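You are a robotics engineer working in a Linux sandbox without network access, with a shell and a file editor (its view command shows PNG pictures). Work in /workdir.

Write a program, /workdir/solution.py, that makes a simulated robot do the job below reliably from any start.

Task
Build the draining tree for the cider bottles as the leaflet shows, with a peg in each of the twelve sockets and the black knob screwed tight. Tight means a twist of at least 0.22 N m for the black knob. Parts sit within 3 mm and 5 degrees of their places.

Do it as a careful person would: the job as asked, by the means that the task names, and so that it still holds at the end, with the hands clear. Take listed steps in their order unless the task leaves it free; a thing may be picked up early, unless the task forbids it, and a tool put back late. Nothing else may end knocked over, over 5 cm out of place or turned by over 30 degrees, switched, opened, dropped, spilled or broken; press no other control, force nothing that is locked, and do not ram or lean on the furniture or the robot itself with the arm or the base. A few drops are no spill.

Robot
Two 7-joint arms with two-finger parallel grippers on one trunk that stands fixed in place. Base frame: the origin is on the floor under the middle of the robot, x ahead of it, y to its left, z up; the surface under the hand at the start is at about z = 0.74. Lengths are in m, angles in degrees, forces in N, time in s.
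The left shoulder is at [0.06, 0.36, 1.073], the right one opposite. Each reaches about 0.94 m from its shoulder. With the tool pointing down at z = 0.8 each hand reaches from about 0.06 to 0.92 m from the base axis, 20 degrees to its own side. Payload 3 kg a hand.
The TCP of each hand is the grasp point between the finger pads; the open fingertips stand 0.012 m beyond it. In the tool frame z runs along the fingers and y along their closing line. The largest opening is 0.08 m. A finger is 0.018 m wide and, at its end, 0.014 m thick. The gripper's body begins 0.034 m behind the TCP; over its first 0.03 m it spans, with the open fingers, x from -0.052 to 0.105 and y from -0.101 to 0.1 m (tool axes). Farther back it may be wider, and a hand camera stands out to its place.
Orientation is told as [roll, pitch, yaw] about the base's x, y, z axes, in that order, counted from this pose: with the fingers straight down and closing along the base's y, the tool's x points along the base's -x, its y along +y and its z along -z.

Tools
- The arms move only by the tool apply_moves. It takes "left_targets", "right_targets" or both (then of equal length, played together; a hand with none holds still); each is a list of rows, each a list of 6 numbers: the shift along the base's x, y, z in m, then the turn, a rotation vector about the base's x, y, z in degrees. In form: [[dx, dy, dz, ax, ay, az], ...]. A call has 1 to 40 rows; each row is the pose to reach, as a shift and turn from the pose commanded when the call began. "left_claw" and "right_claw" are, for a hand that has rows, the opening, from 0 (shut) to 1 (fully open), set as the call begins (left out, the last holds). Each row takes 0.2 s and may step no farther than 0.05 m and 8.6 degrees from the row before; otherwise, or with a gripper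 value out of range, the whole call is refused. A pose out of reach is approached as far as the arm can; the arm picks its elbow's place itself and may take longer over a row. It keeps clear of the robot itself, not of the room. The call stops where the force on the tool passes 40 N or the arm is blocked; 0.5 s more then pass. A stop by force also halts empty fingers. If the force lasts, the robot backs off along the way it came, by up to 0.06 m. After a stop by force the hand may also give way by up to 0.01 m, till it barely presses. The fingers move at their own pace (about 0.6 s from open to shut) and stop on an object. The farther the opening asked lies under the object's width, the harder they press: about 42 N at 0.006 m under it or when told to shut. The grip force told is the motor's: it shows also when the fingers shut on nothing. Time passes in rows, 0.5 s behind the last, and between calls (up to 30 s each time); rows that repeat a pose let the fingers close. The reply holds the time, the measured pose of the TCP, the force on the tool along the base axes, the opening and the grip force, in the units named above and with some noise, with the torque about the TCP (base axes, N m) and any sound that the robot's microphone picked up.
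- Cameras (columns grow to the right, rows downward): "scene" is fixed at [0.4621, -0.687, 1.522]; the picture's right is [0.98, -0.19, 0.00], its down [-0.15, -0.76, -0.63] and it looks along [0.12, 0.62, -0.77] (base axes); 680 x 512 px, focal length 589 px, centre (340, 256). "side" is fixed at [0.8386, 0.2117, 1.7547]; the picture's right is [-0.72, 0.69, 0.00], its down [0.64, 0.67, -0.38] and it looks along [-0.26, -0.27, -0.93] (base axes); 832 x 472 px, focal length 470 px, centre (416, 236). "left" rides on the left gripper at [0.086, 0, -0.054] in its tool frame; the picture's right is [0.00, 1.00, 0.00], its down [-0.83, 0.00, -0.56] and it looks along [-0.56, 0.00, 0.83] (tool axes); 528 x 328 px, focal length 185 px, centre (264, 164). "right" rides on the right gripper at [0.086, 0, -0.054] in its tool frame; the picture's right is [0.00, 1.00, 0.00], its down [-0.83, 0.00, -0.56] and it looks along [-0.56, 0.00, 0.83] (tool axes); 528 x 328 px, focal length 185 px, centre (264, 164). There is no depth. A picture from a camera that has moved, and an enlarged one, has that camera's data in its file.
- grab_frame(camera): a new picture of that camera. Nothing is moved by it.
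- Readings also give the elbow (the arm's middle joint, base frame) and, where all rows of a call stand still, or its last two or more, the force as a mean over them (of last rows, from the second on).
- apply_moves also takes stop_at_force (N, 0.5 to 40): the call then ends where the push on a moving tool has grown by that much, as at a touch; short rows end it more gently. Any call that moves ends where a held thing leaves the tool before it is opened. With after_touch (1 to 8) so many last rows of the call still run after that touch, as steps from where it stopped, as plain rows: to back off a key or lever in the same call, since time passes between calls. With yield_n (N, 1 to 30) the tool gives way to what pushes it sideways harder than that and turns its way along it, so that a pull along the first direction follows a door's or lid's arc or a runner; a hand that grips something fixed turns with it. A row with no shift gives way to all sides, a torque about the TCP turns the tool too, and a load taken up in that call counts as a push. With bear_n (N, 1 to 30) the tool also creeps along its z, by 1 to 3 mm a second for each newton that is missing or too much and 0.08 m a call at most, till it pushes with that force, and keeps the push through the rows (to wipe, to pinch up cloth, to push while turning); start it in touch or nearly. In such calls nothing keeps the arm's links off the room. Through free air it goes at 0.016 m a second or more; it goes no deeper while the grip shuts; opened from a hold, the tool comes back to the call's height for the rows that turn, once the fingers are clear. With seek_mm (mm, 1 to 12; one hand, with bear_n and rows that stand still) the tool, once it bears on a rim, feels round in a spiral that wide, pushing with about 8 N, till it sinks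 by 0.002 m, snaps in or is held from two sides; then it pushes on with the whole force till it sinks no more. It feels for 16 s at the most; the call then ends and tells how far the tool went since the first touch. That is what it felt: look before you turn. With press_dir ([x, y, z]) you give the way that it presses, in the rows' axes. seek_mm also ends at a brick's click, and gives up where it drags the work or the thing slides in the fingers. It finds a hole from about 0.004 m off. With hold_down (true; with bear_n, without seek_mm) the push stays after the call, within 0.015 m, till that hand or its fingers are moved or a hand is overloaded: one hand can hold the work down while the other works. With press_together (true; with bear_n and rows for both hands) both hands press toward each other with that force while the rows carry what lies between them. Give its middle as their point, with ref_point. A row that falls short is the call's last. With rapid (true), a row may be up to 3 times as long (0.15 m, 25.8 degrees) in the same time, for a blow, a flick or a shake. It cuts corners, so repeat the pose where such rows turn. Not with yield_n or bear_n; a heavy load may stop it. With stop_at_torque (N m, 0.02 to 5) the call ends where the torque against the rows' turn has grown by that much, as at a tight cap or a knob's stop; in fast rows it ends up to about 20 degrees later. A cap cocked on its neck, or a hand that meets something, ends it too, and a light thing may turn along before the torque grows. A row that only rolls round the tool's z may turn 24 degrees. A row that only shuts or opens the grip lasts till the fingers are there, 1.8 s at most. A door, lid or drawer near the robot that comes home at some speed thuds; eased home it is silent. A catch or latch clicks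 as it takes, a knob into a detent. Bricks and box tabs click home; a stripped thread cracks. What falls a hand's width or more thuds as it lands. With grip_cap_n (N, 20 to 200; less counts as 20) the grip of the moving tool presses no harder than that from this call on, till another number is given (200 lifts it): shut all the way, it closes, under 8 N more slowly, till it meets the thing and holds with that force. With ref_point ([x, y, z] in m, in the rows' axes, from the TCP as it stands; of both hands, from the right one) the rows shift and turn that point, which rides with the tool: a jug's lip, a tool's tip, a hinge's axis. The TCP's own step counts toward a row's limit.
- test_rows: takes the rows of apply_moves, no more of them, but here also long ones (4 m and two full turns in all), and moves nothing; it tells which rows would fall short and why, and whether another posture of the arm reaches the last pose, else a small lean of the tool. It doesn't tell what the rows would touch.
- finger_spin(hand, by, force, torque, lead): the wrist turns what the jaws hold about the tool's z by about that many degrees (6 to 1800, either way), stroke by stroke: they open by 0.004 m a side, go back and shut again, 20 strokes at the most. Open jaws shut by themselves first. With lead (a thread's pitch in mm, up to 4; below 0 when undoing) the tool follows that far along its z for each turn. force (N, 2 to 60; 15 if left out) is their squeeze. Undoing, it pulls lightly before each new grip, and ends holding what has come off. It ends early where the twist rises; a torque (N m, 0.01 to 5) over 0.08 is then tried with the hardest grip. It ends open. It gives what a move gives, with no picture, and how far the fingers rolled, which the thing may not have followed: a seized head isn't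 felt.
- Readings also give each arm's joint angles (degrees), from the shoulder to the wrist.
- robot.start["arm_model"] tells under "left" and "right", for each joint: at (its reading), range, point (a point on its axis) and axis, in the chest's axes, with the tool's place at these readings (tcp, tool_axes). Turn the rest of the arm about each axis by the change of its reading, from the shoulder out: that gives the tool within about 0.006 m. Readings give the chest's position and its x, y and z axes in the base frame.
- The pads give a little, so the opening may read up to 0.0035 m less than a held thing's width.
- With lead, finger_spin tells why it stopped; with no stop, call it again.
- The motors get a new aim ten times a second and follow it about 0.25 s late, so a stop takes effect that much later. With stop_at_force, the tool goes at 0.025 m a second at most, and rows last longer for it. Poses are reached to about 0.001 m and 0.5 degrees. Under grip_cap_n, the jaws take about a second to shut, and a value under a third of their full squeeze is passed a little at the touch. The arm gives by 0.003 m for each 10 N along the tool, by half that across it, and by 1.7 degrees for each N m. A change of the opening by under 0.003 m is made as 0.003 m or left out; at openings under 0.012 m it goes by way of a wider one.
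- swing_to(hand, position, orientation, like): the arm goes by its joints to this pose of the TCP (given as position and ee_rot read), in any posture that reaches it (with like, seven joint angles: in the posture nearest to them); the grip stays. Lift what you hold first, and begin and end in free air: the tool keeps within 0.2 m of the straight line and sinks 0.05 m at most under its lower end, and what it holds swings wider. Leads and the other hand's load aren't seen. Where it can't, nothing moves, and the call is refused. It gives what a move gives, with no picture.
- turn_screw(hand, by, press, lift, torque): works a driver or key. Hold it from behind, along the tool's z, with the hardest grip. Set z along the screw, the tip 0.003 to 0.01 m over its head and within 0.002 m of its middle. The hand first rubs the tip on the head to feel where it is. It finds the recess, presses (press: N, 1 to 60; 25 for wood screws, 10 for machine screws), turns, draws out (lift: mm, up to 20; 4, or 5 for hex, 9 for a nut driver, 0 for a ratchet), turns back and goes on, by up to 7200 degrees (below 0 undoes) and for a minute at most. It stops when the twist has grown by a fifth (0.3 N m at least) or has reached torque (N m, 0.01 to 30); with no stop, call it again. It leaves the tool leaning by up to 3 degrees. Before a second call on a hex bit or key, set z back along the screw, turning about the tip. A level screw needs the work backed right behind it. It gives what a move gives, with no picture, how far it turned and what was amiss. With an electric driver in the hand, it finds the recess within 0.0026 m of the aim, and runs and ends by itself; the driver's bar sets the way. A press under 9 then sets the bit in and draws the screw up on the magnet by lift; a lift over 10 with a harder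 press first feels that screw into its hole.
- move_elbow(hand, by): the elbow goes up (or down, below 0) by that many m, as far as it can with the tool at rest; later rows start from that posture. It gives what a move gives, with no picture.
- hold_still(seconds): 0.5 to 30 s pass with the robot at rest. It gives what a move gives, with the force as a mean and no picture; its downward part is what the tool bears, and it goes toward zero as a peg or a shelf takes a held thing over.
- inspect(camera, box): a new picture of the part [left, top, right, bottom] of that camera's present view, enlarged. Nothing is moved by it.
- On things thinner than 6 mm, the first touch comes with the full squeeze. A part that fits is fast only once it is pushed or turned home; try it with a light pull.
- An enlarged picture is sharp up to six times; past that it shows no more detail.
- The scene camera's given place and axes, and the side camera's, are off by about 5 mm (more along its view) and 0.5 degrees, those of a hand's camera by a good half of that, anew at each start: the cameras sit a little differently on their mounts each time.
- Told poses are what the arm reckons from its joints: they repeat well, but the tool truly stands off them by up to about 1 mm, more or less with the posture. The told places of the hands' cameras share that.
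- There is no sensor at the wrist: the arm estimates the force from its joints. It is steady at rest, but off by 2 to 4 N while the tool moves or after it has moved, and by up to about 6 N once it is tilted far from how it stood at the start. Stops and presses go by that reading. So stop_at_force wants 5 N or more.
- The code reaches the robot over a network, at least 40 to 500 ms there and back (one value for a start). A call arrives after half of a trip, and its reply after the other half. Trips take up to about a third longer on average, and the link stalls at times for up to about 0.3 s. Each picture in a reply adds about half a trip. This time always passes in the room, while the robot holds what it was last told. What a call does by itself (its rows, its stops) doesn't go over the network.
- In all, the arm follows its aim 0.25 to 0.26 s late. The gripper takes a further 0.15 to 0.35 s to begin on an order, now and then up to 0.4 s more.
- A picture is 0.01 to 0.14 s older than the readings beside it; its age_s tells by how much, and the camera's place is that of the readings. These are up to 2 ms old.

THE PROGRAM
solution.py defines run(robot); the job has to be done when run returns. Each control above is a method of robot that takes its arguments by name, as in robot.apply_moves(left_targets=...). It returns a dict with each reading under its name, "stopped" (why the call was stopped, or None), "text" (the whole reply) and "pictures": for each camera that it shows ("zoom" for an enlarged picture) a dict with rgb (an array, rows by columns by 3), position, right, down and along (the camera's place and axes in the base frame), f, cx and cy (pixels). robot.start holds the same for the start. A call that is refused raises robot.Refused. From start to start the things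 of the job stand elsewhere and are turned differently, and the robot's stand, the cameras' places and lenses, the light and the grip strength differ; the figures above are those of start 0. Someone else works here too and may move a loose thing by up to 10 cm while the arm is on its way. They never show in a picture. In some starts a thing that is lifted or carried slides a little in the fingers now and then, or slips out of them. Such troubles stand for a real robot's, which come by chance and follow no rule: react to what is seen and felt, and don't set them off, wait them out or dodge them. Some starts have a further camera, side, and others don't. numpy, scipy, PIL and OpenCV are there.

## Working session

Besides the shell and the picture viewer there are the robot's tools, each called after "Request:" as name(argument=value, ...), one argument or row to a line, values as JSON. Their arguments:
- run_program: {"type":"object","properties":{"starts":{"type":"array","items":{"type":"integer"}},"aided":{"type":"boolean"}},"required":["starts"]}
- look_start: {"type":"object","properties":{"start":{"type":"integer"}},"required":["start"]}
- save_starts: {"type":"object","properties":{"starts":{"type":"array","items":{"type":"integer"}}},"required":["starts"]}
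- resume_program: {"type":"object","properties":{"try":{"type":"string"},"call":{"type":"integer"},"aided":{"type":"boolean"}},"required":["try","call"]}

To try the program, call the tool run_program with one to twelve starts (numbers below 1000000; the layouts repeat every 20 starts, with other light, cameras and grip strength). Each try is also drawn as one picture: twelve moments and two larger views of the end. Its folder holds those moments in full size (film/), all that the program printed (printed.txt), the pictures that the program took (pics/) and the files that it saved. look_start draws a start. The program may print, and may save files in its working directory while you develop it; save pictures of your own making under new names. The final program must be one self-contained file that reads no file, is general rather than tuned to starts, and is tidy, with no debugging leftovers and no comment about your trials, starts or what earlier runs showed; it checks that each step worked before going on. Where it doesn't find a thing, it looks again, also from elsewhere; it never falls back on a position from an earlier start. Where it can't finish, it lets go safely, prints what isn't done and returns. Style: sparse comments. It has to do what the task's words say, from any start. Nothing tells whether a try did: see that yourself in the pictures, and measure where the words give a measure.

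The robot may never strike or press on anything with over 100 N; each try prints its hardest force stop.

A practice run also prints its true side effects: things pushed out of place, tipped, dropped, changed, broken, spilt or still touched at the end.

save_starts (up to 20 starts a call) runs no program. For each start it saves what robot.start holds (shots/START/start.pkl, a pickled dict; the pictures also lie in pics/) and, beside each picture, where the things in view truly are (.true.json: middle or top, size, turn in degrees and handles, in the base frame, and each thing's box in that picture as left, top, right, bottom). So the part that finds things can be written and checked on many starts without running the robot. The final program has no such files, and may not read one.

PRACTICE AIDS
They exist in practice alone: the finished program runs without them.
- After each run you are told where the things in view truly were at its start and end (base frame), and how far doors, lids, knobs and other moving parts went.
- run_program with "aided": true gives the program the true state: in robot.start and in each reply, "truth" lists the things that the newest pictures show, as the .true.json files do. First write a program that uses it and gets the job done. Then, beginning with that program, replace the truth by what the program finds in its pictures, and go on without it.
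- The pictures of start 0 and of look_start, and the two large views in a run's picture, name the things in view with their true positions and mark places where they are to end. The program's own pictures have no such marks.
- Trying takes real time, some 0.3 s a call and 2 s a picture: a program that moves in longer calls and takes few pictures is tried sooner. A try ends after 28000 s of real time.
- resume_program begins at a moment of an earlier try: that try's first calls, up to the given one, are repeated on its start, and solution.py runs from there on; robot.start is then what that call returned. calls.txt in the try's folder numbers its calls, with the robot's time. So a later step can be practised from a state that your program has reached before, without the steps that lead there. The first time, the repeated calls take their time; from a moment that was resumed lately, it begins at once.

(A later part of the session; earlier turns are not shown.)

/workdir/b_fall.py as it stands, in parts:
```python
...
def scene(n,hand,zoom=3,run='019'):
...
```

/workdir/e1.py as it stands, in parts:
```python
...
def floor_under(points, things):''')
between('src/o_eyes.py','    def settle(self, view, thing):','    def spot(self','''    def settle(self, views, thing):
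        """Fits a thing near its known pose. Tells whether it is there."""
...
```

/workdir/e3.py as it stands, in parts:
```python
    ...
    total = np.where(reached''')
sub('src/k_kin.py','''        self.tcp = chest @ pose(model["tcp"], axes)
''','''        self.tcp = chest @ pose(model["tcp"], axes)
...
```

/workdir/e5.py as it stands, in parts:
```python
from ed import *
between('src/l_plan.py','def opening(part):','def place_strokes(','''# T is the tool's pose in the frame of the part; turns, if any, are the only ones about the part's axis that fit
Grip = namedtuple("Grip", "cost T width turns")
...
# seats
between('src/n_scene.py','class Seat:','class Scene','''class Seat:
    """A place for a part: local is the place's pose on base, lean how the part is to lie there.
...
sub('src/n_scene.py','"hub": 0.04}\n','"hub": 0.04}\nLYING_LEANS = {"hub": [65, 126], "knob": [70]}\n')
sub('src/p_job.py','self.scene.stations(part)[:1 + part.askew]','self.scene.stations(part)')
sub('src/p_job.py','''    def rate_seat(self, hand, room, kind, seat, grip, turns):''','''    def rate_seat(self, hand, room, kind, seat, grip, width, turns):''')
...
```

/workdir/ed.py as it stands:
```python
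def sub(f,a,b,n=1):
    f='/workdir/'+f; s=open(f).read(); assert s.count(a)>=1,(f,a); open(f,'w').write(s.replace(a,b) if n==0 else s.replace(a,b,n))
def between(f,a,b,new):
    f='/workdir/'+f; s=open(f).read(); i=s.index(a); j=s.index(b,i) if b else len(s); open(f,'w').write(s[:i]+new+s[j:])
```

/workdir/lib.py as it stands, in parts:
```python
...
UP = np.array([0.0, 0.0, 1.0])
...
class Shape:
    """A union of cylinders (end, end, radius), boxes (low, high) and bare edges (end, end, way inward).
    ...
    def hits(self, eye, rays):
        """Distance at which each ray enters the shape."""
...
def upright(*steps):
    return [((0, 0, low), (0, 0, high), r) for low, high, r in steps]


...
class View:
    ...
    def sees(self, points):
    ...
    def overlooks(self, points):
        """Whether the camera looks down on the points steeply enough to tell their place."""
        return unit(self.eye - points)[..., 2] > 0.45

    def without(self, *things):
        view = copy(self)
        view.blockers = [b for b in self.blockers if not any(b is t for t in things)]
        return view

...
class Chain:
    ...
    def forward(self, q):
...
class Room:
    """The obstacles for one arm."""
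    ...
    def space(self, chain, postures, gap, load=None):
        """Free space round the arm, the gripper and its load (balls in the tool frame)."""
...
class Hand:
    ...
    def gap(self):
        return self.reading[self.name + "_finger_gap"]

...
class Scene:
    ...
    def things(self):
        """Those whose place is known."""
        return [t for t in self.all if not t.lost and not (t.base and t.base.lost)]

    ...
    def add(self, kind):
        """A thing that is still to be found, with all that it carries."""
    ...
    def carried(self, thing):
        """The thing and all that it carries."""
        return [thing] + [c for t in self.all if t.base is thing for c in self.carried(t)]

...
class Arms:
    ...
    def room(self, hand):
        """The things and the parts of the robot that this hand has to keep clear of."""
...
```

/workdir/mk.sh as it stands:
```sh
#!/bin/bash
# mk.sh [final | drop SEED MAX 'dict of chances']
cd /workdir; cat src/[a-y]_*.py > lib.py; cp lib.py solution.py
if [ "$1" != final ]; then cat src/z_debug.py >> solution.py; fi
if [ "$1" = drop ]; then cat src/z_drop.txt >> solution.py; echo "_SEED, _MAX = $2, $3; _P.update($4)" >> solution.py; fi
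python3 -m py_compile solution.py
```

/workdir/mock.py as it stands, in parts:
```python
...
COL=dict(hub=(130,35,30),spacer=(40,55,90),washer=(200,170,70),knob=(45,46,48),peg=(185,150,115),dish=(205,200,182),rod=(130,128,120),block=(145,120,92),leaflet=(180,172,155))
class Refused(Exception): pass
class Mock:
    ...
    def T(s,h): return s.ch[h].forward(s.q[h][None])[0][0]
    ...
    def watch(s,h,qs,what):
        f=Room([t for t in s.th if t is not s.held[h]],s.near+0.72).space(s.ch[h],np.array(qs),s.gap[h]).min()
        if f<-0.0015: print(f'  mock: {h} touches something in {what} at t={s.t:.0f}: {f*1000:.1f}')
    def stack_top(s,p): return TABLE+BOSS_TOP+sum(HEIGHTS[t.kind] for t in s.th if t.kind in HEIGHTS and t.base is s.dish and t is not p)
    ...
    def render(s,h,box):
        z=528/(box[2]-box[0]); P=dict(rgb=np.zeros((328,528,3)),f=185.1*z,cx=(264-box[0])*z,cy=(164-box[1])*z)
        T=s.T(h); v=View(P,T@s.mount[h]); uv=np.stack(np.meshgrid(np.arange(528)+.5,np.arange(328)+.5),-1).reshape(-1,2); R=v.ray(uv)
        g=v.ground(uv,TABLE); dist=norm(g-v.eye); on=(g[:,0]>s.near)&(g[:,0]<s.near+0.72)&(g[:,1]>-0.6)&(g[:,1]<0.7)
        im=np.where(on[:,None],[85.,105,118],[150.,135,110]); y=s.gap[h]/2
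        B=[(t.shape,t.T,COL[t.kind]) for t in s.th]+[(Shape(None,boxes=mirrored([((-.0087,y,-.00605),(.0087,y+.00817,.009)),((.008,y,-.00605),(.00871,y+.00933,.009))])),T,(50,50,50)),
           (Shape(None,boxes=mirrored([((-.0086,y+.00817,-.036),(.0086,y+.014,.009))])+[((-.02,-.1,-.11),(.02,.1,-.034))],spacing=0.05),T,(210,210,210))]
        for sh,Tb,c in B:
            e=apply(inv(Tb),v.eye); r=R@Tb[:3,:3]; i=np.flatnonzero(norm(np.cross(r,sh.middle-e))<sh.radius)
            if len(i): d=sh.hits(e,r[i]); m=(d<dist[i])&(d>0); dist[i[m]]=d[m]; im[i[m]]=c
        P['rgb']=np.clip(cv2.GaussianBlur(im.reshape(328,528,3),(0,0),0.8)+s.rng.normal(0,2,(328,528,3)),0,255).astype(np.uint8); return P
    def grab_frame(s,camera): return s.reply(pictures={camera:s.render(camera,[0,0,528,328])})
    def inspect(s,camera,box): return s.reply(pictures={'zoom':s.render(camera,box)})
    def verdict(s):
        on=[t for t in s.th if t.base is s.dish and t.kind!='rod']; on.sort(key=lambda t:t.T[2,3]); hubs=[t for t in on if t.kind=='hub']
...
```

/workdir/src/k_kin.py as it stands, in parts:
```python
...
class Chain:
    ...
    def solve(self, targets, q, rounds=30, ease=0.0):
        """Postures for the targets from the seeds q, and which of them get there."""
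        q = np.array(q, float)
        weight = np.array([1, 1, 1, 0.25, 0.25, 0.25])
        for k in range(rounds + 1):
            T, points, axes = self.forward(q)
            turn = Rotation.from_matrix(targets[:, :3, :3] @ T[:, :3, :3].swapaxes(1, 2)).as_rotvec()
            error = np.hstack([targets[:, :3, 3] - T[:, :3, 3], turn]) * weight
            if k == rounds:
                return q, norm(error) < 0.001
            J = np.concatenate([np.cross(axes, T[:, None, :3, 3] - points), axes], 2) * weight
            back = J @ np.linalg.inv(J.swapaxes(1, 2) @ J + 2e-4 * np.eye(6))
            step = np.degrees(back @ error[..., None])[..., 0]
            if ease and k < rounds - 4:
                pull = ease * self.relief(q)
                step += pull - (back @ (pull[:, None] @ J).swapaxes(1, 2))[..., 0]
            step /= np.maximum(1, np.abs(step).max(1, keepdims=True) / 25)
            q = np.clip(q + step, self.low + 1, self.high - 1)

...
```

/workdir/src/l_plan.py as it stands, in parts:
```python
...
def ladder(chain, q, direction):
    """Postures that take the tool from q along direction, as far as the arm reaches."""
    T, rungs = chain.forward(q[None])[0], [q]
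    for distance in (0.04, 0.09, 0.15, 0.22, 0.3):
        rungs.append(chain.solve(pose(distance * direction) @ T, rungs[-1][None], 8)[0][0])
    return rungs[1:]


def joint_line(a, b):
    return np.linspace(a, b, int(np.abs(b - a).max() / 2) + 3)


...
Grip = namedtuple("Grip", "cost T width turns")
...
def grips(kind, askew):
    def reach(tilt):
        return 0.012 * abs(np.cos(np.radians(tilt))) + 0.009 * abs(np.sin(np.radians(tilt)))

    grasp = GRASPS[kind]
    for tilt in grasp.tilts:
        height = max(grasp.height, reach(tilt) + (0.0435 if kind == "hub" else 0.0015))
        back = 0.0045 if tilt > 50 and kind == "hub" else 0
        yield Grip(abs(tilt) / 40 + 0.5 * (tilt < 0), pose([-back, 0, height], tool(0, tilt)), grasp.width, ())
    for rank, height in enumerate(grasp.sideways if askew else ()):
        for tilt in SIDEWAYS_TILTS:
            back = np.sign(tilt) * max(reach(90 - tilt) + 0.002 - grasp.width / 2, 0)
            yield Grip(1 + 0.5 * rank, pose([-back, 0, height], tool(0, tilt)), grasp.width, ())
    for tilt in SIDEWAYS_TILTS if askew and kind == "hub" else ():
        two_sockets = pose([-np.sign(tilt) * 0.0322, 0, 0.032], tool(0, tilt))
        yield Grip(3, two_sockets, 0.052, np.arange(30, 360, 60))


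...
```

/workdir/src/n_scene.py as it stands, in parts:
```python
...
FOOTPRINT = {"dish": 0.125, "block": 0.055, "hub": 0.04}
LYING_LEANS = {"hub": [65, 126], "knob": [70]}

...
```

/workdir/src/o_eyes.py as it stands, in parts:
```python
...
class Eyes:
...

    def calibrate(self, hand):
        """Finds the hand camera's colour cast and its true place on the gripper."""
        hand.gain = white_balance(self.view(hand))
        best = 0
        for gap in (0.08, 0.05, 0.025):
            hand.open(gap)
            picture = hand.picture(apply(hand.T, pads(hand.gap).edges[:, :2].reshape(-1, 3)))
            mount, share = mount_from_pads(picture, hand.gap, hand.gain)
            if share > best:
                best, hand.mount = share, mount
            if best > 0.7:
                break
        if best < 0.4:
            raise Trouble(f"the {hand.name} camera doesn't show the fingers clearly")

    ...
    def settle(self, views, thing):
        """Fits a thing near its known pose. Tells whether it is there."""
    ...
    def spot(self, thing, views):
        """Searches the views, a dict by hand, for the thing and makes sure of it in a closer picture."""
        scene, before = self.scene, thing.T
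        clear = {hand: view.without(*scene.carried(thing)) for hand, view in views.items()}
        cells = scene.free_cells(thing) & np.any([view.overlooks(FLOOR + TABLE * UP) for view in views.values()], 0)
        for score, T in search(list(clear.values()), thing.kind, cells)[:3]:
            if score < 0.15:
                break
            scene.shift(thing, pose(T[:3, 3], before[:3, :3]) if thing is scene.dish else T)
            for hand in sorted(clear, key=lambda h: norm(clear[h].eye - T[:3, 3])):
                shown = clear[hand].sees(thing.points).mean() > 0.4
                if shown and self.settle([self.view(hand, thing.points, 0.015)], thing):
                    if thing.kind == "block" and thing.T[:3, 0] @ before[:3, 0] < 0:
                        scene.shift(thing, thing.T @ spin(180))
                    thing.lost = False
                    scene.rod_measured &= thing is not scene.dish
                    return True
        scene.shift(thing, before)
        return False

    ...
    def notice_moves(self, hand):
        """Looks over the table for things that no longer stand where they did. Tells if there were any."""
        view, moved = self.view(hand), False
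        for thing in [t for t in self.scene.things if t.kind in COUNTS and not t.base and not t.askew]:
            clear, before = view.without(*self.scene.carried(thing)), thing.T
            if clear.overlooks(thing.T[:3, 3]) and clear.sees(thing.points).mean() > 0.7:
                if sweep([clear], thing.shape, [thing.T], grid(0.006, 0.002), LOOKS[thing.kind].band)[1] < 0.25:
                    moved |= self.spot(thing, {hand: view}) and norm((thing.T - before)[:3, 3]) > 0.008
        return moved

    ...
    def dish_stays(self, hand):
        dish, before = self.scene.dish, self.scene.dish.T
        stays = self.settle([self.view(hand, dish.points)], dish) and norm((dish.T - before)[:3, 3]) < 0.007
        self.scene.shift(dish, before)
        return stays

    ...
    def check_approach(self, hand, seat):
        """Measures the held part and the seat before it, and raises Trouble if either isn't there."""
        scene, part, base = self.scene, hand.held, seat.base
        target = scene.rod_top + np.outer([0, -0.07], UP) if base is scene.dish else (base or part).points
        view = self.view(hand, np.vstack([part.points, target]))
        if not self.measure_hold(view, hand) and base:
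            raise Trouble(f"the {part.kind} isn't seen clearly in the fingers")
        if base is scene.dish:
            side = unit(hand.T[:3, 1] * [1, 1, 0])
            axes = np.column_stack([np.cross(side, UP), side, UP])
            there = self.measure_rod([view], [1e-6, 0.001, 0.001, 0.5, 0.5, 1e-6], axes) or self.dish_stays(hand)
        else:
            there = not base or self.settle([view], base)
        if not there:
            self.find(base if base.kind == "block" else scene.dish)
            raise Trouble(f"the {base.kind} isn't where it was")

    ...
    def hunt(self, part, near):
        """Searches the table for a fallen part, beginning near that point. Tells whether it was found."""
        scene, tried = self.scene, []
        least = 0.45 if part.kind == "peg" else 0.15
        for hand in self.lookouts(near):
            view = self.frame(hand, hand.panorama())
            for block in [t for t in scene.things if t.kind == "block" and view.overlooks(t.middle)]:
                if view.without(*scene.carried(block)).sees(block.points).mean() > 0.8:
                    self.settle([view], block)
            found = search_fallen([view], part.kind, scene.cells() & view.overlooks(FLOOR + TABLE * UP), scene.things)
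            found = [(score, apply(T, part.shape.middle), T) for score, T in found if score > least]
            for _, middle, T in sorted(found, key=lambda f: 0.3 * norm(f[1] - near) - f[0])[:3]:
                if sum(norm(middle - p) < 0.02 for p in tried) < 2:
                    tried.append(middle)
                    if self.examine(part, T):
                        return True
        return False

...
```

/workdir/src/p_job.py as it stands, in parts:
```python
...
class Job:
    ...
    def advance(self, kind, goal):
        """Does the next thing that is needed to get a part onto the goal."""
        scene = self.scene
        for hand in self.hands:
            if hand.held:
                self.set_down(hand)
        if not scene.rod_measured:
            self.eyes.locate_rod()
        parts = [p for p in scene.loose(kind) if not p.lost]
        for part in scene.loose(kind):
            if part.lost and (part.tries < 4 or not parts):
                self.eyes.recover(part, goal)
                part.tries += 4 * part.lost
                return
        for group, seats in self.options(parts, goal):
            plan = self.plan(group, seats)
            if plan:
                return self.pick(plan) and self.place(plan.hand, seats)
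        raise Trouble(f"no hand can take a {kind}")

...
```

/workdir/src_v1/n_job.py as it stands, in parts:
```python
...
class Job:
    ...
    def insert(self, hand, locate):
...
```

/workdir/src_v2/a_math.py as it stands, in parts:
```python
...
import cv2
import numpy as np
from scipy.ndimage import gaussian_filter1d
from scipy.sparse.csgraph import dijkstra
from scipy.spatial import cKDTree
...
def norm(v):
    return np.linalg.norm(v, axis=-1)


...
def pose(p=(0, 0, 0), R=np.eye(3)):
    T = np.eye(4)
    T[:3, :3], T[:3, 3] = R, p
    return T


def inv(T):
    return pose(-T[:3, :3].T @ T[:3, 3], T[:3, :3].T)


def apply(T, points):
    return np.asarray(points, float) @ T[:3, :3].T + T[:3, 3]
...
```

```bash
cd /workdir && tail -32 mk/4/log.txt | cut -c1-250; echo; sed -n '/DROP spacer/,$p' mk/5/log.txt | head -40 | cut -c1-230; echo; sed -n '/DROP hub/,$p' mk/2/log.txt | head -36 | cut -c1-200
```

```text
[545|372] advance: TROUBLE the rod isn't seen clearly
[550|376]   fit#96 measure_rod rod share 0.00 d[0. 0. 0.] r[0. 0. 0.] at[593.    8.3 740. ] L0
[552|379]   fit#97 settle dish share 0.87 d[ 0.7 -0.2 -0. ] r[0.  0.1 0. ] at[593.    8.3 740. ] L0
[552|379] find dish cpu 0.9
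[557|383]   fit#98 measure_rod rod share 0.00 d[0. 0. 0.] r[0. 0. 0.] at[593.    8.3 740. ] L0
[559|386]   fit#99 settle dish share 0.87 d[ 0.7 -0.2 -0. ] r[0.  0.1 0. ] at[593.    8.3 740. ] L0
[559|386] find dish cpu 1.0
[563|390]   fit#100 measure_rod rod share 0.00 d[0. 0. 0.] r[0. 0. 0.] at[593.    8.3 740. ] L0
[565|393]   fit#101 settle dish share 0.87 d[ 0.7 -0.2 -0. ] r[0.  0.1 0. ] at[593.    8.3 740. ] L0
[565|393] find dish cpu 1.0
[565|393] advance: TROUBLE the rod isn't seen clearly
[570|397]   fit#102 measure_rod rod share 0.00 d[0. 0. 0.] r[0. 0. 0.] at[593.    8.3 740. ] L0
[572|400]   fit#103 settle dish share 0.87 d[ 0.7 -0.2  0. ] r[0.  0.1 0. ] at[593.    8.3 740. ] L1
[572|400] find dish cpu 1.0
[577|404]   fit#104 measure_rod rod share 0.00 d[0. 0. 0.] r[ 0.  0. -0.] at[593.    8.3 740. ] L1
[579|407]   fit#105 settle dish share 0.87 d[ 0.7 -0.2  0. ] r[0.  0.1 0. ] at[593.    8.3 740. ] L2
[579|407] find dish cpu 1.2
[584|411]   fit#106 measure_rod rod share 0.00 d[0. 0. 0.] r[ 0.  0. -0.] at[593.    8.3 740. ] L1
[586|414]   fit#107 settle dish share 0.87 d[ 0.7 -0.2  0. ] r[-0.1  0.1  0. ] at[593.    8.3 740. ] L4
[586|414] find dish cpu 1.0
[586|414] advance: TROUBLE the rod isn't seen clearly
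[591|418]   fit#108 measure_rod rod share 0.00 d[0. 0. 0.] r[ 0.  0. -0.] at[593.    8.3 740. ] L3
[593|421]   fit#109 settle dish share 0.58 d[0.9 0.6 0. ] r[-0. -0.  0.] at[593.2   9.1 740. ] L10
[593|421] find dish cpu 1.2
[598|425]   fit#110 measure_rod rod share 0.00 d[ 0.  -0.4  0. ] r[-0. -0.  0.] at[593.2   8.7 740. ] L8
[600|428]   fit#111 settle dish share 0.26 d[-3.1  0.7  0. ] r[-0.  0.  0.] at[589.2  10.7 740. ] L23
[605|432]   fit#112 settle dish share 0.00 d[ 0.3 -0.1 -0. ] r[-0. -0.  0.] at[601.2  -0.1 740. ] L57
[609|436]   fit#113 settle dish share 0.04 d[ 0.2 -0.2  0. ] r[ 0.  0. -0.] at[588.4  14.1 740. ] L89
[609|437]   fit#114 settle dish share 0.00 d[ 0. -0.  0.] r[0. 0. 0.] at[582.9  45.8 740. ] L90
[614|441]   fit#115 settle dish share 0.00 d[0. 0. 0.] r[ 0.  0. -0.] at[591.9   2.7 740. ] L90
[619|445] CRASH scipy.spatial.transform._rotation.Rotation.from_matrix:1143 < rotvec:34 < _dump:1845 < fit:1859 < settle:1363 < spot:1379 < <genexpr>:1390 < find:1390 < locate_rod:1423 < advance:1746 < install:1766 < add_pegs:1798 < run:1821 < run:19
[619|445] real 166 cpu 163

[181|195] DROP spacer at [ 499.8  150.  1027.4] lean 1
[183|197] bring: TROUBLE the spacer has slipped out of the fingers
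[188|201]   fit#54 measure_rod rod share 1.00 d[-0.  -0.1  0.1] r[-0.  0. -0.] at[457.6 107.7 740.1] L0
[190|207]   fit#55 settle block share 0.96 d[-0.4  0.2 -0. ] r[0.  0.  0.1] at[472.5 372.4 740. ] L0
[190|207]   fit#56 settle block share 0.98 d[-0.1  0.3 -0. ] r[-0.  -0.   0.1] at[ 429.6 -148.4  740. ] L0
[190|207]   search spacer 1 cpu 1.0 0.81[523 122 770]L0 0.79[525 120 770]L0 0.70[524 119 770]L0 0.65[519 126 761]L90
[190|207]   fit#57 panorama spacer share 0.81 d[0. 0. 0.] r[0. 0. 0.] at[523.  121.9 747.8] L0
[200|213]   search spacer 2 cpu 1.1 0.62[518 123 761]L90 0.59[514 126 761]L90 0.59[516 124 761]L90 0.52[520 123 761]L90
[200|213]   fit#58 examine spacer share 0.49 d[-1.1 -1.4 -2. ] r[-5.2  3.  -0.6] at[498.  137.3 761.1] L90
[208|219]   search spacer 2 cpu 1.1 0.64[518 123 761]L90 0.59[516 124 761]L90 0.59[514 126 761]L90 0.52[520 123 761]L90
[208|219]   fit#59 examine spacer share 0.49 d[-1.1 -1.4 -2. ] r[-5.2  3.  -0.6] at[498.  137.3 761.1] L90
[212|226]   fit#60 settle block share 0.97 d[ 0.1  0.1 -0. ] r[ 0.  0. -0.] at[472.5 372.6 740. ] L0
[212|226]   fit#61 settle block share 0.92 d[ 0.2 -0.  -0. ] r[-0. -0.  0.] at[ 429.6 -148.2  740. ] L0
[212|226]   search spacer 1 cpu 0.4 0.61[516 123 761]L90 0.58[518 126 761]L90 0.41[513 135 770]L0 0.41[524 117 770]L0
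[212|226]   fit#62 panorama spacer share 0.61 d[0. 0. 0.] r[0. 0. 0.] at[533.3 108.6 760.8] L90
[217|233]   fit#63 settle block share 0.98 d[ 0.1 -0.5 -0. ] r[-0.  -0.  -0.1] at[ 428.6 -148.2  740. ] L0
[217|233]   search spacer 1 cpu 0.6 0.67[514 132 761]L90 0.56[512 133 761]L90 0.46[515 130 761]L90 0.45[526 119 761]L90
[217|233]   fit#64 panorama spacer share 0.67 d[0. 0. 0.] r[0. 0. 0.] at[496.7 146.4 760.8] L90
[225|239]   search spacer 2 cpu 1.6 0.62[516 127 761]L90 0.62[515 126 761]L90 0.61[517 126 761]L90 0.43[508 133 761]L90
[225|239]   fit#65 examine spacer share 0.50 d[-1.8 -3.1  2.1] r[-5.2  3.   0.3] at[498.  137.3 760.8] L90
[232|247]   fit#66 settle block share 0.98 d[-0.1  0.1 -0. ] r[-0.  0.  0.] at[472.4 372.5 740. ] L0
[232|247]   fit#67 settle block share 0.98 d[-0.4  0.5 -0. ] r[ 0. -0.  0.] at[ 429.5 -148.5  740. ] L0
[232|247]   search spacer 1 cpu 0.8 0.84[522 120 770]L0 0.83[522 120 770]L0 0.81[524 119 770]L0 0.80[520 122 770]L0
[232|247]   fit#68 panorama spacer share 0.84 d[0. 0. 0.] r[0. 0. 0.] at[522.  119.9 747.8] L0
[237|254]   fit#69 settle block share 0.95 d[-1.1  0.4 -0. ] r[-0.   0.  -0.1] at[471.9 373.  740. ] L0
[237|254]   fit#70 settle block share 0.98 d[ 0.3 -0.5 -0. ] r[ 0. -0. -0.] at[ 428.6 -148.3  740. ] L0
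[237|254]   search spacer 1 cpu 0.7 0.57[497 123 761]L90 0.52[512 126 761]L90 0.51[516 124 761]L90 0.46[507 115 770]L0
[237|254]   fit#71 panorama spacer share 0.57 d[0. 0. 0.] r[0. 0. 0.] at[514.2 137.5 760.8] L90
[248|261]   search spacer 2 cpu 1.2 0.74[514 126 761]L90 0.66[518 123 761]L90 0.65[512 126 761]L90 0.31[515 123 770]L0
[248|261]   fit#72 examine spacer share 0.51 d[ 1.4  1.8 45.4] r[151.3 -85.3   2.6] at[533.  112.9 760.5] L92
[252|268]   fit#73 settle block share 0.97 d[-0.2 -0.7 -0. ] r[ 0. -0.  0.] at[472.5 372.7 740. ] L0
[252|268]   fit#74 settle block share 0.93 d[ 1.9 -0.7 -0. ] r[-0.   0.   0.1] at[ 429.6 -148.1  740. ] L0
[252|268]   search spacer 1 cpu 0.6 0.62[517 122 761]L90 0.62[518 123 761]L90 0.62[517 122 761]L90 0.61[518 123 761]L90
[252|268]   fit#75 panorama spacer share 0.62 d[0. 0. 0.] r[0. 0. 0.] at[534.3 107.6 760.8] L90
[258|275]   fit#76 settle block share 0.94 d[ 0.1 -0.7 -0. ] r[ 0.  0. -0.] at[ 428.9 -148.1  740. ] L0
[258|275]   search spacer 1 cpu 0.6 0.62[512 135 761]L90 0.53[517 126 761]L90 0.50[512 135 761]L90 0.47[520 123 761]L90
[258|275]   fit#77 panorama spacer share 0.62 d[0. 0. 0.] r[0. 0. 0.] at[494.7 149.4 760.8] L90
[263|282]   fit#78 settle block share 0.99 d[-0.1  0.2 -0. ] r[-0.  0. -0.] at[472.3 372.7 740. ] L0
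[263|282]   fit#79 settle block share 0.95 d[ 1.1 -0.4 -0. ] r[-0.  0. -0.] at[ 429.5 -148.6  740. ] L0
[263|282]   search spacer 1 cpu 0.5 0.60[520 120 761]L90 0.56[522 120 761]L90 0.55[520 120 761]L90 0.39[514 123 770]L0

[28|37] DROP hub at [ 718.2 -127.8  976.3] lean 1
[31|39] bring: TROUBLE the hub has slipped out of the fingers
[36|43]   fit#13 measure_rod rod share 1.00 d[0.3 0.3 0. ] r[ 0.  -0.1  0. ] at[686.1  -7.8 740. ] L0
[40|49]   fit#14 settle block share 0.89 d[ 0.9 -0.2 -0. ] r[-0.  -0.1 -0. ] at[671.9 293.9 740. ] L0
[40|49]   fit#15 settle block share 0.95 d[-0.  0. -0.] r[0. 0. 0.] at[ 500.8 -252.5  740. ] L0
[40|49]   search hub 1 cpu 3.8 0.86[ 740 -157  776]L66 0.85[ 739 -159  776]L66 0.65[ 743 -157  770]L125 0.55[ 739 -159  770]L125
[40|49]   fit#16 panorama hub share 0.86 d[0. 0. 0.] r[0. 0. 0.] at[ 734.8 -127.3  762.9] L66
[45|53]   search hub 2 cpu 9.4 0.91[ 738 -157  776]L66 0.54[ 738 -148  770]L125 0.52[ 739 -163  776]L66 0.42[ 741 -154  780]L25
[45|53]   fit#17 examine hub share 1.00 d[1.6 1.2 1.1] r[ 1.1 -1.7 -0.8] at[ 734.8 -128.3  762.6] L65
[45|53] recover hub found L65 at[ 739.  -157.9  776.4] cpu 18.6
[45|53] plan ASKEW hub to dish right cost 2.35 tilt 75 lean 10 h 58 w 26 at[ 734.8 -128.3  762.5] q[ 16.  40.   1.  87. -13.  55. -74.] cpu 2.8
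[48|58]   fit#18 locate hub share 1.00 d[-0.   0.1 -0. ] r[ 0.1 -0.   0. ] at[ 734.9 -128.2  762.6] L65
[50|60]   grip gap 0.024999999999999998
[55|64]   fit#19 measure_hold hub share 1.00 d[-0.  -0.   0.2] r[-0.  -0.1  0. ] at[685.7  -8.  997.2] L0
[55|64]   fit#20 measure_rod rod share 0.00 d[ 0. -0.  0.] r[0. 0. 0.] at[685.8  -8.  740. ] L0
[55|65]   fit#21 settle dish share 0.00 d[0. 0. 0.] r[0. 0. 0.] at[678.3 -15.5 740. ] L0
[58|68]   fit#22 settle dish share 0.98 d[ 0.8  0.8 -0. ] r[-0.1 -0.   0. ] at[686.6  -8.7 740. ] L0
[58|68] find dish cpu 1.3
[58|68] bring: TROUBLE the dish isn't where it was
[61|71]   fit#23 measure_hold hub share 1.00 d[-0.   0.   0.1] r[0. 0. 0.] at[506.  -84.  778.1] L0
[61|71] bring last 0 q[ 45.  58.  -0.  75. -32. 116. -24.] gap 0.024999999999999998 cpu 1.3
[62|74]   right apply_moves force  p[506.1 -83.9 796.2] gap 0.024999999999999998
[63|74] feed left -3.3 F[0, 0, 0] cpu 0.1
[64|77]   fit#24 seated hub share 1.00 d[-0.9  0.3 -0.1] r[-0.  -0.  -0.1] at[506.1 -84.1 739.9] L0
[64|77] set_down  cpu 2.3
[71|82]   fit#25 measure_rod rod share 1.00 d[-0.5  0.4  0.1] r[-0.1 -0.1 -0. ] at[686.1  -8.3 740.1] L0
[71|82] plan hub to dish left cost 5.71 tilt 55 lean 55 h 58 w 26 at[830.5 211.6 740. ] q[  -6.   57.   10.   66.   53.   64. -113.] cpu 3.8
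[80|90]   fit#26 settle hub share 1.00 d[ 0.6 -0.3 -0. ] r[-0.1  0.1 -0.1] at[828.2 211.8 740. ] L0
[82|92]   grip gap 0.024999999999999998
[85|95] DROP hub at [817.2 182.4 919.5] lean 0
[87|97] bring: TROUBLE the hub has slipped out of the fingers
[93|102]   fit#27 measure_rod rod share 1.00 d[-0.4  0.4  0.1] r[0.1 0.1 0. ] at[685.5  -7.7 740.1] L0
[96|108]   fit#28 settle block share 0.96 d[ 0.5 -0.4 -0. ] r[ 0. -0.  0.] at[673.1 294.7 740. ] L0
[96|108]   fit#29 settle block share 0.86 d[-0.2  0.3 -0. ] r[-0.  -0.  -0.1] at[ 502.  -252.5  740. ] L0
[96|108]   search hub 1 cpu 3.9 0.80[738 173 770]L125 0.59[735 176 776]L66 0.48[735 179 770]L125 0.46[735 179 776]L66
[96|108]   fit#30 panorama hub share 0.80 d[0. 0. 0.] r[0. 0. 0.] at[733.3 146.4 789.3] L125
```

```bash
cd /workdir && for d in runs/*; do if [ -f $d/log.txt ] && ! grep -q DROP $d/log.txt; then s=$(grep -h "slipped\|SLID" $d/log.txt | cut -c1-95 | sed 's/  */ /g' | head -4 | tr '\n' ';'); [ -n "$s" ] && echo "$(basename $d): $s"; fi; done; ls runs | tr '\n' ' '
```

```text
018_start42: [618|263] SLID peg [0.7 0.4 0.1] [0. 1.5 0. ];
020_start37: [139|79] SLID peg [-0.7 -0. 17.8] [ 0. -0.6 0. ] n9 0.67 0.69 0.65 0.69 0.75 0.72 0.78 0.76 ;
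020_start43: [53|37] bring: TROUBLE the hub has slipped out of the fingers;
020_start8: [299|179] SLID spacer [-2.7 0.1 3.3] [-0. -1.5 -0. ] n9 0.70 0.83 0.19 0.23 0.23 0.22 0.21 0;[601|263] SLID peg [-0.1 -0.1 3.1] [-0. -1.2 0. ] n9 0.78 0.85 0.71 0.71 0.65 0.69 0.64 0.70;
002_start0 003_start0 004_start0 005_start0 006_start0 007_start20 007_start21 007_start22 007_start23 007_start24 007_start25 007_start26 007_start27 007_start28 007_start29 008_start0 009_start0 010_start0 011_start0 012_start0 013_start0 014_start0 015_start0 016_start11 016_start12 016_start13 016_start14 016_start15 016_start16 017_start0 018_start30 018_start31 018_start32 018_start33 018_start37 018_start38 018_start39 018_start41 018_start42 018_start43 019_start0 019_start1 019_start2 019_start3 019_start4 019_start5 019_start6 019_start7 020_start1 020_start37 020_start39 020_start4 020_start43 020_start8 021_start0 021_start10 021_start11 021_start12 021_start2 021_start3 021_start5 021_start6 021_start7 021_start9 022_start6 023_start6 024_start6 
```

```bash
cd /workdir && ls runs/018_start37 | head -30; for d in runs/018_start37 runs/018_start39 runs/018_start43 runs/007_start2[0-9] runs/016_start1*; do echo "$d: $(grep -ih 'slip\|lost\|thud\|Trouble\|Stopped' $d/printed.txt $d/log.txt 2>/dev/null | grep -v 'stopped in row' | head -3 | cut -c1-130 | tr '\n' ';')"; done
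```

```text
calls.txt
film
film.png
fit001.jpg
fit001.pkl
fit002.jpg
fit002.pkl
fit003.jpg
fit003.pkl
fit004.jpg
fit004.pkl
fit005.jpg
fit005.pkl
fit006.jpg
fit006.pkl
fit007.jpg
fit007.pkl
fit008.jpg
fit008.pkl
fit009.jpg
fit009.pkl
fit010.jpg
fit010.pkl
fit011.jpg
fit011.pkl
fit012.jpg
fit012.pkl
fit013.jpg
fit013.pkl
fit014.jpg
runs/018_start37: [284|174] pick: TROUBLE the hub isn't in the fingers;[562|249] bring: TROUBLE the place on the tree isn't seen clearly;[565|251] CRASH bring:1191 < insert:1213 < install:1241 < _jinstall:1356 < add_pegs:1261 < build:1272 < run:1278 < run:1342 Troubl;
runs/018_start39: 
runs/018_start43: [140|100]   left swing_to stopped (left hand): the held thing left the tool; the commanded pose is no ['heard: thud'] p[598.  -12.;[140|100] bring: TROUBLE the arm was stopped on its way;[140|100] GATHER peg the arm was stopped on its way;
runs/007_start20: 
runs/007_start21: 
runs/007_start22: 
runs/007_start23: 
runs/007_start24: 
runs/007_start25: 
runs/007_start26: 
runs/007_start27: 
runs/007_start28: 
runs/007_start29: 
runs/016_start11: 
runs/016_start12: [380|235] bring: TROUBLE the knob doesn't sit in the fingers as it should;[384|237] CRASH measure_hold:1051 < bring:1170 < insert:1198 < install:1226 < _jinstall:1334 < thread:1239 < build:1255 < run:1262;
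runs/016_start13: [303|196] bring: TROUBLE the knob doesn't sit in the fingers as it should;[306|198] CRASH measure_hold:1051 < bring:1170 < insert:1198 < install:1226 < _jinstall:1334 < thread:1239 < build:1255 < run:1262;
runs/016_start14: 
runs/016_start15: [295|208] bring: TROUBLE the knob doesn't sit in the fingers as it should;[298|210] CRASH measure_hold:1051 < bring:1170 < insert:1198 < install:1226 < _jinstall:1334 < thread:1239 < build:1255 < run:1262;
runs/016_start16: 
```

```bash
cd /workdir && python3 - <<'E'
from ed import *
sub('src/a_math.py','''def inv(T):
    return pose(-T[:3, :3].T @ T[:3, 3], T[:3, :3].T)


''','')
sub('src/a_math.py','import numpy as np\n','import numpy as np\nfrom numpy.linalg import inv\n')
sub('src/k_kin.py','np.linalg.inv(','inv(')
sub('src/p_job.py','''        if not scene.rod_measured:
''','''        if goal.base is scene.dish and not scene.rod_measured:
''')
sub('src/o_eyes.py','''        dish, before = self.scene.dish, self.scene.dish.T
        stays = self.settle([self.view(hand, dish.points)], dish) and norm((dish.T - before)[:3, 3]) < 0.007
''','''        """Whether the dish is where it was, as far as the hand's camera can tell."""
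        dish, before = self.scene.dish, self.scene.dish.T
        view = self.view(hand, dish.points)
        if view.without(dish).sees(dish.points).mean() < 0.2:
            return True
        stays = self.settle([view], dish) and norm((dish.T - before)[:3, 3]) < 0.007
''')
sub('src/l_plan.py','yield Grip(1 + 0.5 * rank, pose','yield Grip(1 + 0.5 * rank + 0.3 * (tilt < 0), pose')
sub('src/n_scene.py','"knob": [70]}','"knob": [70, 90]}')
sub('mock.py',"""B=[(t.shape,t.T,COL[t.kind]) for t in s.th]+""","""B=[(t.shape,t.T,COL[t.kind]) for t in s.th if t.kind!='dish']+[(DISHR,s.dish.T,COL['dish'])]+""")
sub('mock.py',"class Refused(","""_r=lambda k:0.106*np.array([np.cos(k*np.pi/24),np.sin(k*np.pi/24),0])+[0,0,0.019]
DISHR=Shape(None,upright((0.0,0.0078,0.1))+[(_r(k),_r(k+1),0.003) for k in range(48)]); DISHR=Shape(None,upright((0.0,0.0078,0.1),(0.021,0.022,0.1088)))
class Refused(""")
sub('mock.py',"""            if len(i): d=sh.hits(e,r[i]); m=(d<dist[i])&(d>0); dist[i[m]]=d[m]; im[i[m]]=c""","""            if len(i):
                d=sh.hits(e,r[i]); m=(d<dist[i])&(d>0)
                if sh is DISHR:
                    inner=norm((e+r[i]*np.where(m,d,0)[:,None])[:,:2])<0.1; d=np.where(m&inner,(0.0078-e[2])/r[i][:,2],d); m=(d<dist[i])&(d>0)
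                dist[i[m]]=d[m]; im[i[m]]=c""")
E
export OMP_NUM_THREADS=1 OPENBLAS_NUM_THREADS=1 && ./mk.sh drop 1 3 && (timeout 560 python3 mock.py 2 4 > /tmp/a.txt & timeout 560 python3 mock.py 5 > /tmp/b.txt; wait); cat /tmp/a.txt /tmp/b.txt | grep -v '^\['
```

```text
  mock: hub lies L65 at [ 739. -158.  776.]
the hub has slipped out of the fingers; trying again
  mock: peg lies L90 at [692. 194. 745.]
the peg has slipped out of the fingers; trying again
  mock: peg lies L90 at [599. 198. 745.]
the peg has slipped out of the fingers; trying again
the hub isn't where it was; trying again
2  hub spacer hub washer knob pegs [6, 6] stagger 0.0 t=634 [634|475] real 165 cpu 163
  mock: hub lies L0 at [760. 286. 773.]
the hub has slipped out of the fingers; trying again
  mock: hub lies L126 at [ 676. -343.  770.]
the hub has slipped out of the fingers; trying again
  mock: peg lies L90 at [ 597. -181.  745.]
the peg has slipped out of the fingers; trying again
4  hub spacer hub washer knob pegs [6, 6] stagger 0.1 t=588 [588|426] real 135 cpu 298
  mock: hub lies L126 at [704. 186. 770.]
the hub has slipped out of the fingers; trying again
  mock: right touches something in swing at t=145: -4.8
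  mock: spacer lies L90 at [517. 125. 761.]
the spacer has slipped out of the fingers; trying again
no hand can take a spacer; trying again
no hand can take a spacer; trying again
no hand can take a spacer; trying again
no hand can take a spacer; trying again
no hand can take a spacer; trying again
no hand can take a spacer; trying again
Stopped: no spacer could be put in. Not done: the spacer, the upper hub, the washer, the knob, the upper pegs.
5  hub pegs [6] stagger -30.0 t=244 [244|238] real 124 cpu 122
```

```bash
cd /workdir && grep -B12 -A14 "isn't where" mk/2/log.txt | cut -c1-200; echo; awk -F'[][|]' '$2>128 && $2<152' mk/5/log.txt | cut -c1-200; grep "recover\|plan ASKEW" mk/5/log.txt | cut -c1-200
```

```text
[502|337]   fit#85 panorama peg share 0.95 d[0. 0. 0.] r[-0.  0.  0.] at[581.8 142.8 745. ] L90
[511|341]   search peg 2 cpu 1.1 0.91[599 199 746]L92 0.28[563 136 746]L87 0.25[585 146 746]L88 0.21[602 261 745]L90
[511|341]   fit#86 examine peg share 1.00 d[ 2.8  0.1 -1.1] r[ 1.2 -1.6 -0. ] at[581.7 145.4 745.3] L90
[511|341]   fit#87 examine peg share 1.00 d[ 0.  0. -0.] r[0. 0. 0.] at[581.7 145.4 745.3] L90
[511|341] recover peg found L90 at[599.5 197.4 744.9] cpu 8.0
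[511|341] plan ASKEW peg to hub left cost 3.32 tilt 75 lean 15 h 88 w 10 at[581.7 145.4 745. ] q[ 24.  18.  -1. 123. -22.  42. -69.] cpu 5.9
[515|346]   fit#88 locate peg share 0.99 d[ 0.9 -0.3  0.2] r[ 0.  -0.6  0. ] at[616.9 249.4 743.9] L89
[517|348]   grip gap 0.009000000000000001
[523|352]   fit#89 measure_hold peg share 0.97 d[ 0.4  0.  -0.1] r[-0.  -0.3  0. ] at[736.4  -8.6 935.6] L35
[523|352]   fit#90 settle hub share 0.00 d[ 0.  0. -0.] r[ 0.  0. -0.] at[688.8  -3.5 881. ] L0
[527|356]   fit#91 settle dish share 0.85 d[ 0.1 -1.   0. ] r[-0.1 -0.1 -0. ] at[687.8  -8.7 740. ] L0
[527|356] find dish cpu 1.0
[527|356] bring: TROUBLE the hub isn't where it was
[531|358]   fit#92 measure_hold peg share 0.94 d[ 0.5 -0.  -0.1] r[-0.  -0.4  0. ] at[631.7 328.4 794.9] L0
[531|358]   fit#93 settle block share 0.63 d[ 1.5 -0.5  0. ] r[ 0.  -0.  -0.3] at[671.8 293.1 740. ] L0
[531|358] bring last 0 q[ -22.   34.    6.  114.   73.   78. -147.] gap 0.009000000000000001 cpu 1.5
[533|361]   left apply_moves force  p[629.3 335.3 828.1] gap 0.009000000000000001
[533|361] feed left -4.2 F[0, 0, 0] cpu 0.1
[535|364]   fit#94 seated peg share 0.59 d[ 0.  -0.1  0. ] r[0.1 0.4 0. ] at[630.5 327.4 744. ] L0
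[535|364] set_down  cpu 2.1
[535|364] plan peg to hub left cost 1.42 tilt 45 lean 45 h 88 w 10 at[674.4 346.7 744. ] q[ -13.   33.    4.  102.   45.   67. -132.] cpu 1.9
[539|370]   fit#95 settle block share 0.86 d[-1.6 -0.2  0. ] r[-0.  -0.1  0.2] at[671.  294.5 740. ] L0
[541|372]   grip gap 0.009000000000000001
[547|376]   fit#96 measure_hold peg share 0.96 d[-0.4 -0.   0.2] r[-0.1  0.1  0. ] at[738.2  -8.6 936. ] L35
[547|376]   fit#97 settle hub share 1.00 d[ 0.3  0.5 -0. ] r[-0.   0.   0.2] at[686.   -8.2 881. ] L0
[547|376] bring last 0 q[ 20.  51.   3.  55.  28.  65. -24.] gap 0.009000000000000001 cpu 0.9
[548|379]   left apply_moves force  p[755.6  -8.3 962.5] gap 0.009000000000000001

[130|140]   fit#39 measure_hold peg share 0.98 d[ 0.5  0.1 -0.2] r[ 0.  -0.2  0. ] at[458.3  57.1 824.2] L35
[130|140]   fit#40 settle hub+ share 0.99 d[-0.5 -0.5 -0. ] r[-0.1  0.1 -0.1] at[457.8 107.3 770. ] L0
[130|140] bring last 0 q[ 45.  26.   5. 109. -25.  75. -13.] gap 0.009000000000000001 cpu 1.0
[131|143]   left apply_moves force  p[457.7  38.2 851.1] gap 0.009000000000000001
[132|143] feed left -0.9 F[0, 0, 0] cpu 0.1
[134|146]   fit#41 settle hub+ share 0.97 d[-0. -0. -0.] r[-0.2  0.1 -0. ] at[457.8 107.3 770. ] L0
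[134|146]   fit#42 seated peg share 1.00 d[-0.   0.1 -0.2] r[ 0.1 -0.4 -0. ] at[457.9  88.3 779.4] L35
[134|146] plan peg to hub right cost 1.18 tilt 0 lean 0 h 88 w 10 at[ 452.  -153.8  744. ] q[ 24.   1.   4. 148.  -0.  30.  40.] cpu 2.8
[142|153]   fit#43 settle block share 0.90 d[-1.  -0.2 -0. ] r[ 0.   0.  -0.1] at[ 428.4 -148.3  740. ] L0
[143|155]   grip gap 0.009000000000000001
[147|158]   fit#44 measure_hold peg share 0.98 d[ 0.5  0.  -0. ] r[-0.  -0.3  0. ] at[414.  133.1 824.5] L35
[147|158]   fit#45 settle hub+ share 0.98 d[-0.   0.6 -0. ] r[-0.   0.1  0. ] at[457.5 107.8 770. ] L0
[147|158] bring last 0 q[ 60.  27.   8. 110. -46.  59.   8.] gap 0.009000000000000001 cpu 1.2
[148|161]   right apply_moves force  p[397.5 142.3 851.3] gap 0.009000000000000001
[149|161] feed left -0.6 F[0, 0, 0] cpu 0.1
[151|164]   fit#46 settle hub+ share 0.96 d[-0.1  0.1  0. ] r[-0.  -0.  -0.1] at[457.3 107.8 770. ] L0
[151|164]   fit#47 seated peg share 0.98 d[ 0.1  0.1 -0.2] r[-0.2 -0.3  0. ] at[440.8 117.3 779.4] L35
[151|164] plan peg to hub right cost 0.70 tilt 0 lean 0 h 88 w 10 at[442.6 327.8 744. ] q[60. 59.  2. 54. -2. 68. 37.] cpu 1.2
[46|53] recover hub found L126 at[704.  185.7 770. ] cpu 12.7
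[46|53] plan ASKEW hub to dish left cost 9.87 tilt 105 lean 21 h 32 w 52 at[682.2 170.2 789.4] q[   7.   43.    4.   80.   13.   72. -140.] cpu 1.0
[200|213] recover spacer found L90 at[516.6 124.6 760.8] cpu 6.2
```

```bash
cd /workdir && python3 - <<'E'
from ed import *
sub('mock.py',"""t={s.t:.0f}: {f*1000:.1f}')""","""t={s.t:.0f}: {f*1000:.1f}',[(t.kind,(t.middle*1000).round(),(Room([t]).space(s.ch[h],np.array(qs),s.gap[h])*1000).round()[::3]) for t in s.th if t is not s.held[h] and Room([t]).space(s.ch[h],np.array(qs),s.gap[h]).min()<-0.0015])""")
sub('src/o_eyes.py','''        if view.without(dish).sees(dish.points).mean() < 0.2:
            return True
''','''        if self.share_seen(view, dish) < 0.2:
            return True
''')
sub('src/o_eyes.py','''            there = not base or self.settle([view], base)''','''            there = not base or self.share_seen(view, base) < 0.2 or self.settle([view], base)''')
sub('src/o_eyes.py','''    def calibrate(self, hand):''','''    def share_seen(self, view, thing):
        return view.without(*self.scene.carried(thing)).sees(thing.points).mean()

    def calibrate(self, hand):''')
sub('src/o_eyes.py','''            if clear.overlooks(thing.T[:3, 3]) and clear.sees(thing.points).mean() > 0.7:''','''            if view.overlooks(thing.T[:3, 3]) and self.share_seen(view, thing) > 0.7:''')
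sub('src/o_eyes.py','''                if view.without(*scene.carried(block)).sees(block.points).mean() > 0.8:''','''                if self.share_seen(view, block) > 0.8:''')
sub('src/o_eyes.py','''                shown = clear[hand].sees(thing.points).mean() > 0.4
''','''                shown = self.share_seen(clear[hand], thing) > 0.4
''')
E
export OMP_NUM_THREADS=1 OPENBLAS_NUM_THREADS=1 && ./mk.sh drop 1 3 && (timeout 560 python3 mock.py 2 > /tmp/a.txt & timeout 560 python3 mock.py 5 > /tmp/b.txt; wait); cat /tmp/a.txt /tmp/b.txt | grep -v '^\['
```

```text
  mock: hub lies L65 at [ 739. -158.  776.]
the hub has slipped out of the fingers; trying again
  mock: peg lies L90 at [692. 194. 745.]
the peg has slipped out of the fingers; trying again
  mock: peg lies L90 at [599. 198. 745.]
the peg has slipped out of the fingers; trying again
2  hub spacer hub washer knob pegs [6, 6] stagger -0.0 t=612 [612|452] real 181 cpu 177
  mock: hub lies L126 at [704. 186. 770.]
the hub has slipped out of the fingers; trying again
  mock: right touches something in swing at t=145: -4.8 [('rod', array([458., 108., 871.]), array([30., 30., 30., 30., 30., 17., 19., -4., 28.]))]
  mock: spacer lies L90 at [517. 125. 761.]
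the spacer has slipped out of the fingers; trying again
no hand can take a spacer; trying again
no hand can take a spacer; trying again
no hand can take a spacer; trying again
no hand can take a spacer; trying again
no hand can take a spacer; trying again
no hand can take a spacer; trying again
Stopped: no spacer could be put in. Not done: the spacer, the upper hub, the washer, the knob, the upper pegs.
5  hub pegs [6] stagger -30.0 t=244 [244|238] real 142 cpu 139
```

```bash
cd /workdir && python3 - <<'E'
from ed import *
between('src/l_plan.py','def joint_line(a, b):','# width between the pads','''def joint_line(a, b, step=2.0):
    return np.linspace(a, b, int(np.abs(b - a).max() / step) + 3)


def route(chain, room, start, goal, gap, load, rest):
    """Postures that lead to goal along straight lines of the joints, clear of all things."""
    def passable(i, j, step):
        """Where start or goal are tighter than the clearance, the space has to grow on the way from them."""
        line = joint_line(stops[i], stops[j], step)
        gain = growth * np.linspace(0, np.abs(stops[j] - stops[i]).max(), len(line))
        needed = np.minimum(clearance, np.minimum(tight[i] + gain, tight[j] + gain[::-1]))
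        return (room.space(chain, line, gap, load) > needed).all()

    stops = [start, goal, rest]
    for q in (start, goal):
        rungs = ladder(chain, q, UP)
        stops += rungs + ladder(chain, q, -chain.forward(q[None])[0][0, :3, 2])[:3]
        stops += [np.append(r[:6], goal[6] if q is start else start[6]) for r in rungs[2::2]]
    scatter = np.random.default_rng(0).normal(0, 15, (16, 7))
    stops = np.vstack([stops, np.linspace(start, goal, 16) * 0.7 + 0.3 * rest + scatter])
    stops = np.clip(stops, chain.low, chain.high)
    space = room.space(chain, stops, gap, load)
    tight = np.append(0.9 * space[:2] - 0.001, np.full(len(stops) - 2, np.inf))
    for clearance, growth in ((0.022, 0.0007), (0.014, 0.0003), (0.007, 0)):
        usable, checked = np.append([True, True], space[2:] > clearance), set()
        costs = (np.abs(stops[:, None] - stops).max(2) + 40) * np.outer(usable, usable)
        while (previous := dijkstra(costs, indices=0, return_predecessors=True)[1])[1] >= 0:
            way = [1]
            while way[0] != 0:
                way.insert(0, previous[way[0]])
            for step, leg in [(step, leg) for step in (4, 0.8) for leg in zip(way, way[1:])]:
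                if (step, leg) not in checked and not passable(*leg, step):
                    costs[leg] = 0
                    break
                checked.add((step, leg))
            else:
                return stops[way[1:]]
    return None


''')
E
python3 --version; export OMP_NUM_THREADS=1 OPENBLAS_NUM_THREADS=1 && ./mk.sh && (timeout 560 python3 mock.py 1 5 > /tmp/a.txt & timeout 560 python3 mock.py 3 6 > /tmp/b.txt; wait); cat /tmp/a.txt /tmp/b.txt | grep -v '^\['; grep -h route mk/[1356]/log.txt | head
```

```text
Python 3.13.15
1  hub spacer hub washer knob pegs [6, 6] stagger 0.0 t=485 [485|344] real 87 cpu 86
5  hub spacer hub washer knob pegs [6, 6] stagger 0.0 t=497 [497|345] real 80 cpu 165
3  hub spacer hub washer knob pegs [6, 6] stagger -0.1 t=487 [487|339] real 84 cpu 82
6  hub spacer hub washer knob pegs [6, 6] stagger -0.3 t=492 [492|340] real 78 cpu 159
```

```bash
cd /workdir && ./mk.sh drop 1 2 "dict(hub=0.3,spacer=0.35,washer=0.35,knob=0.6,peg=0.09)" && tail -1 solution.py
```

```text
_SEED, _MAX = 1, 2; _P.update(dict(hub=0.3,spacer=0.35,washer=0.35,knob=0.6,peg=0.09))
```

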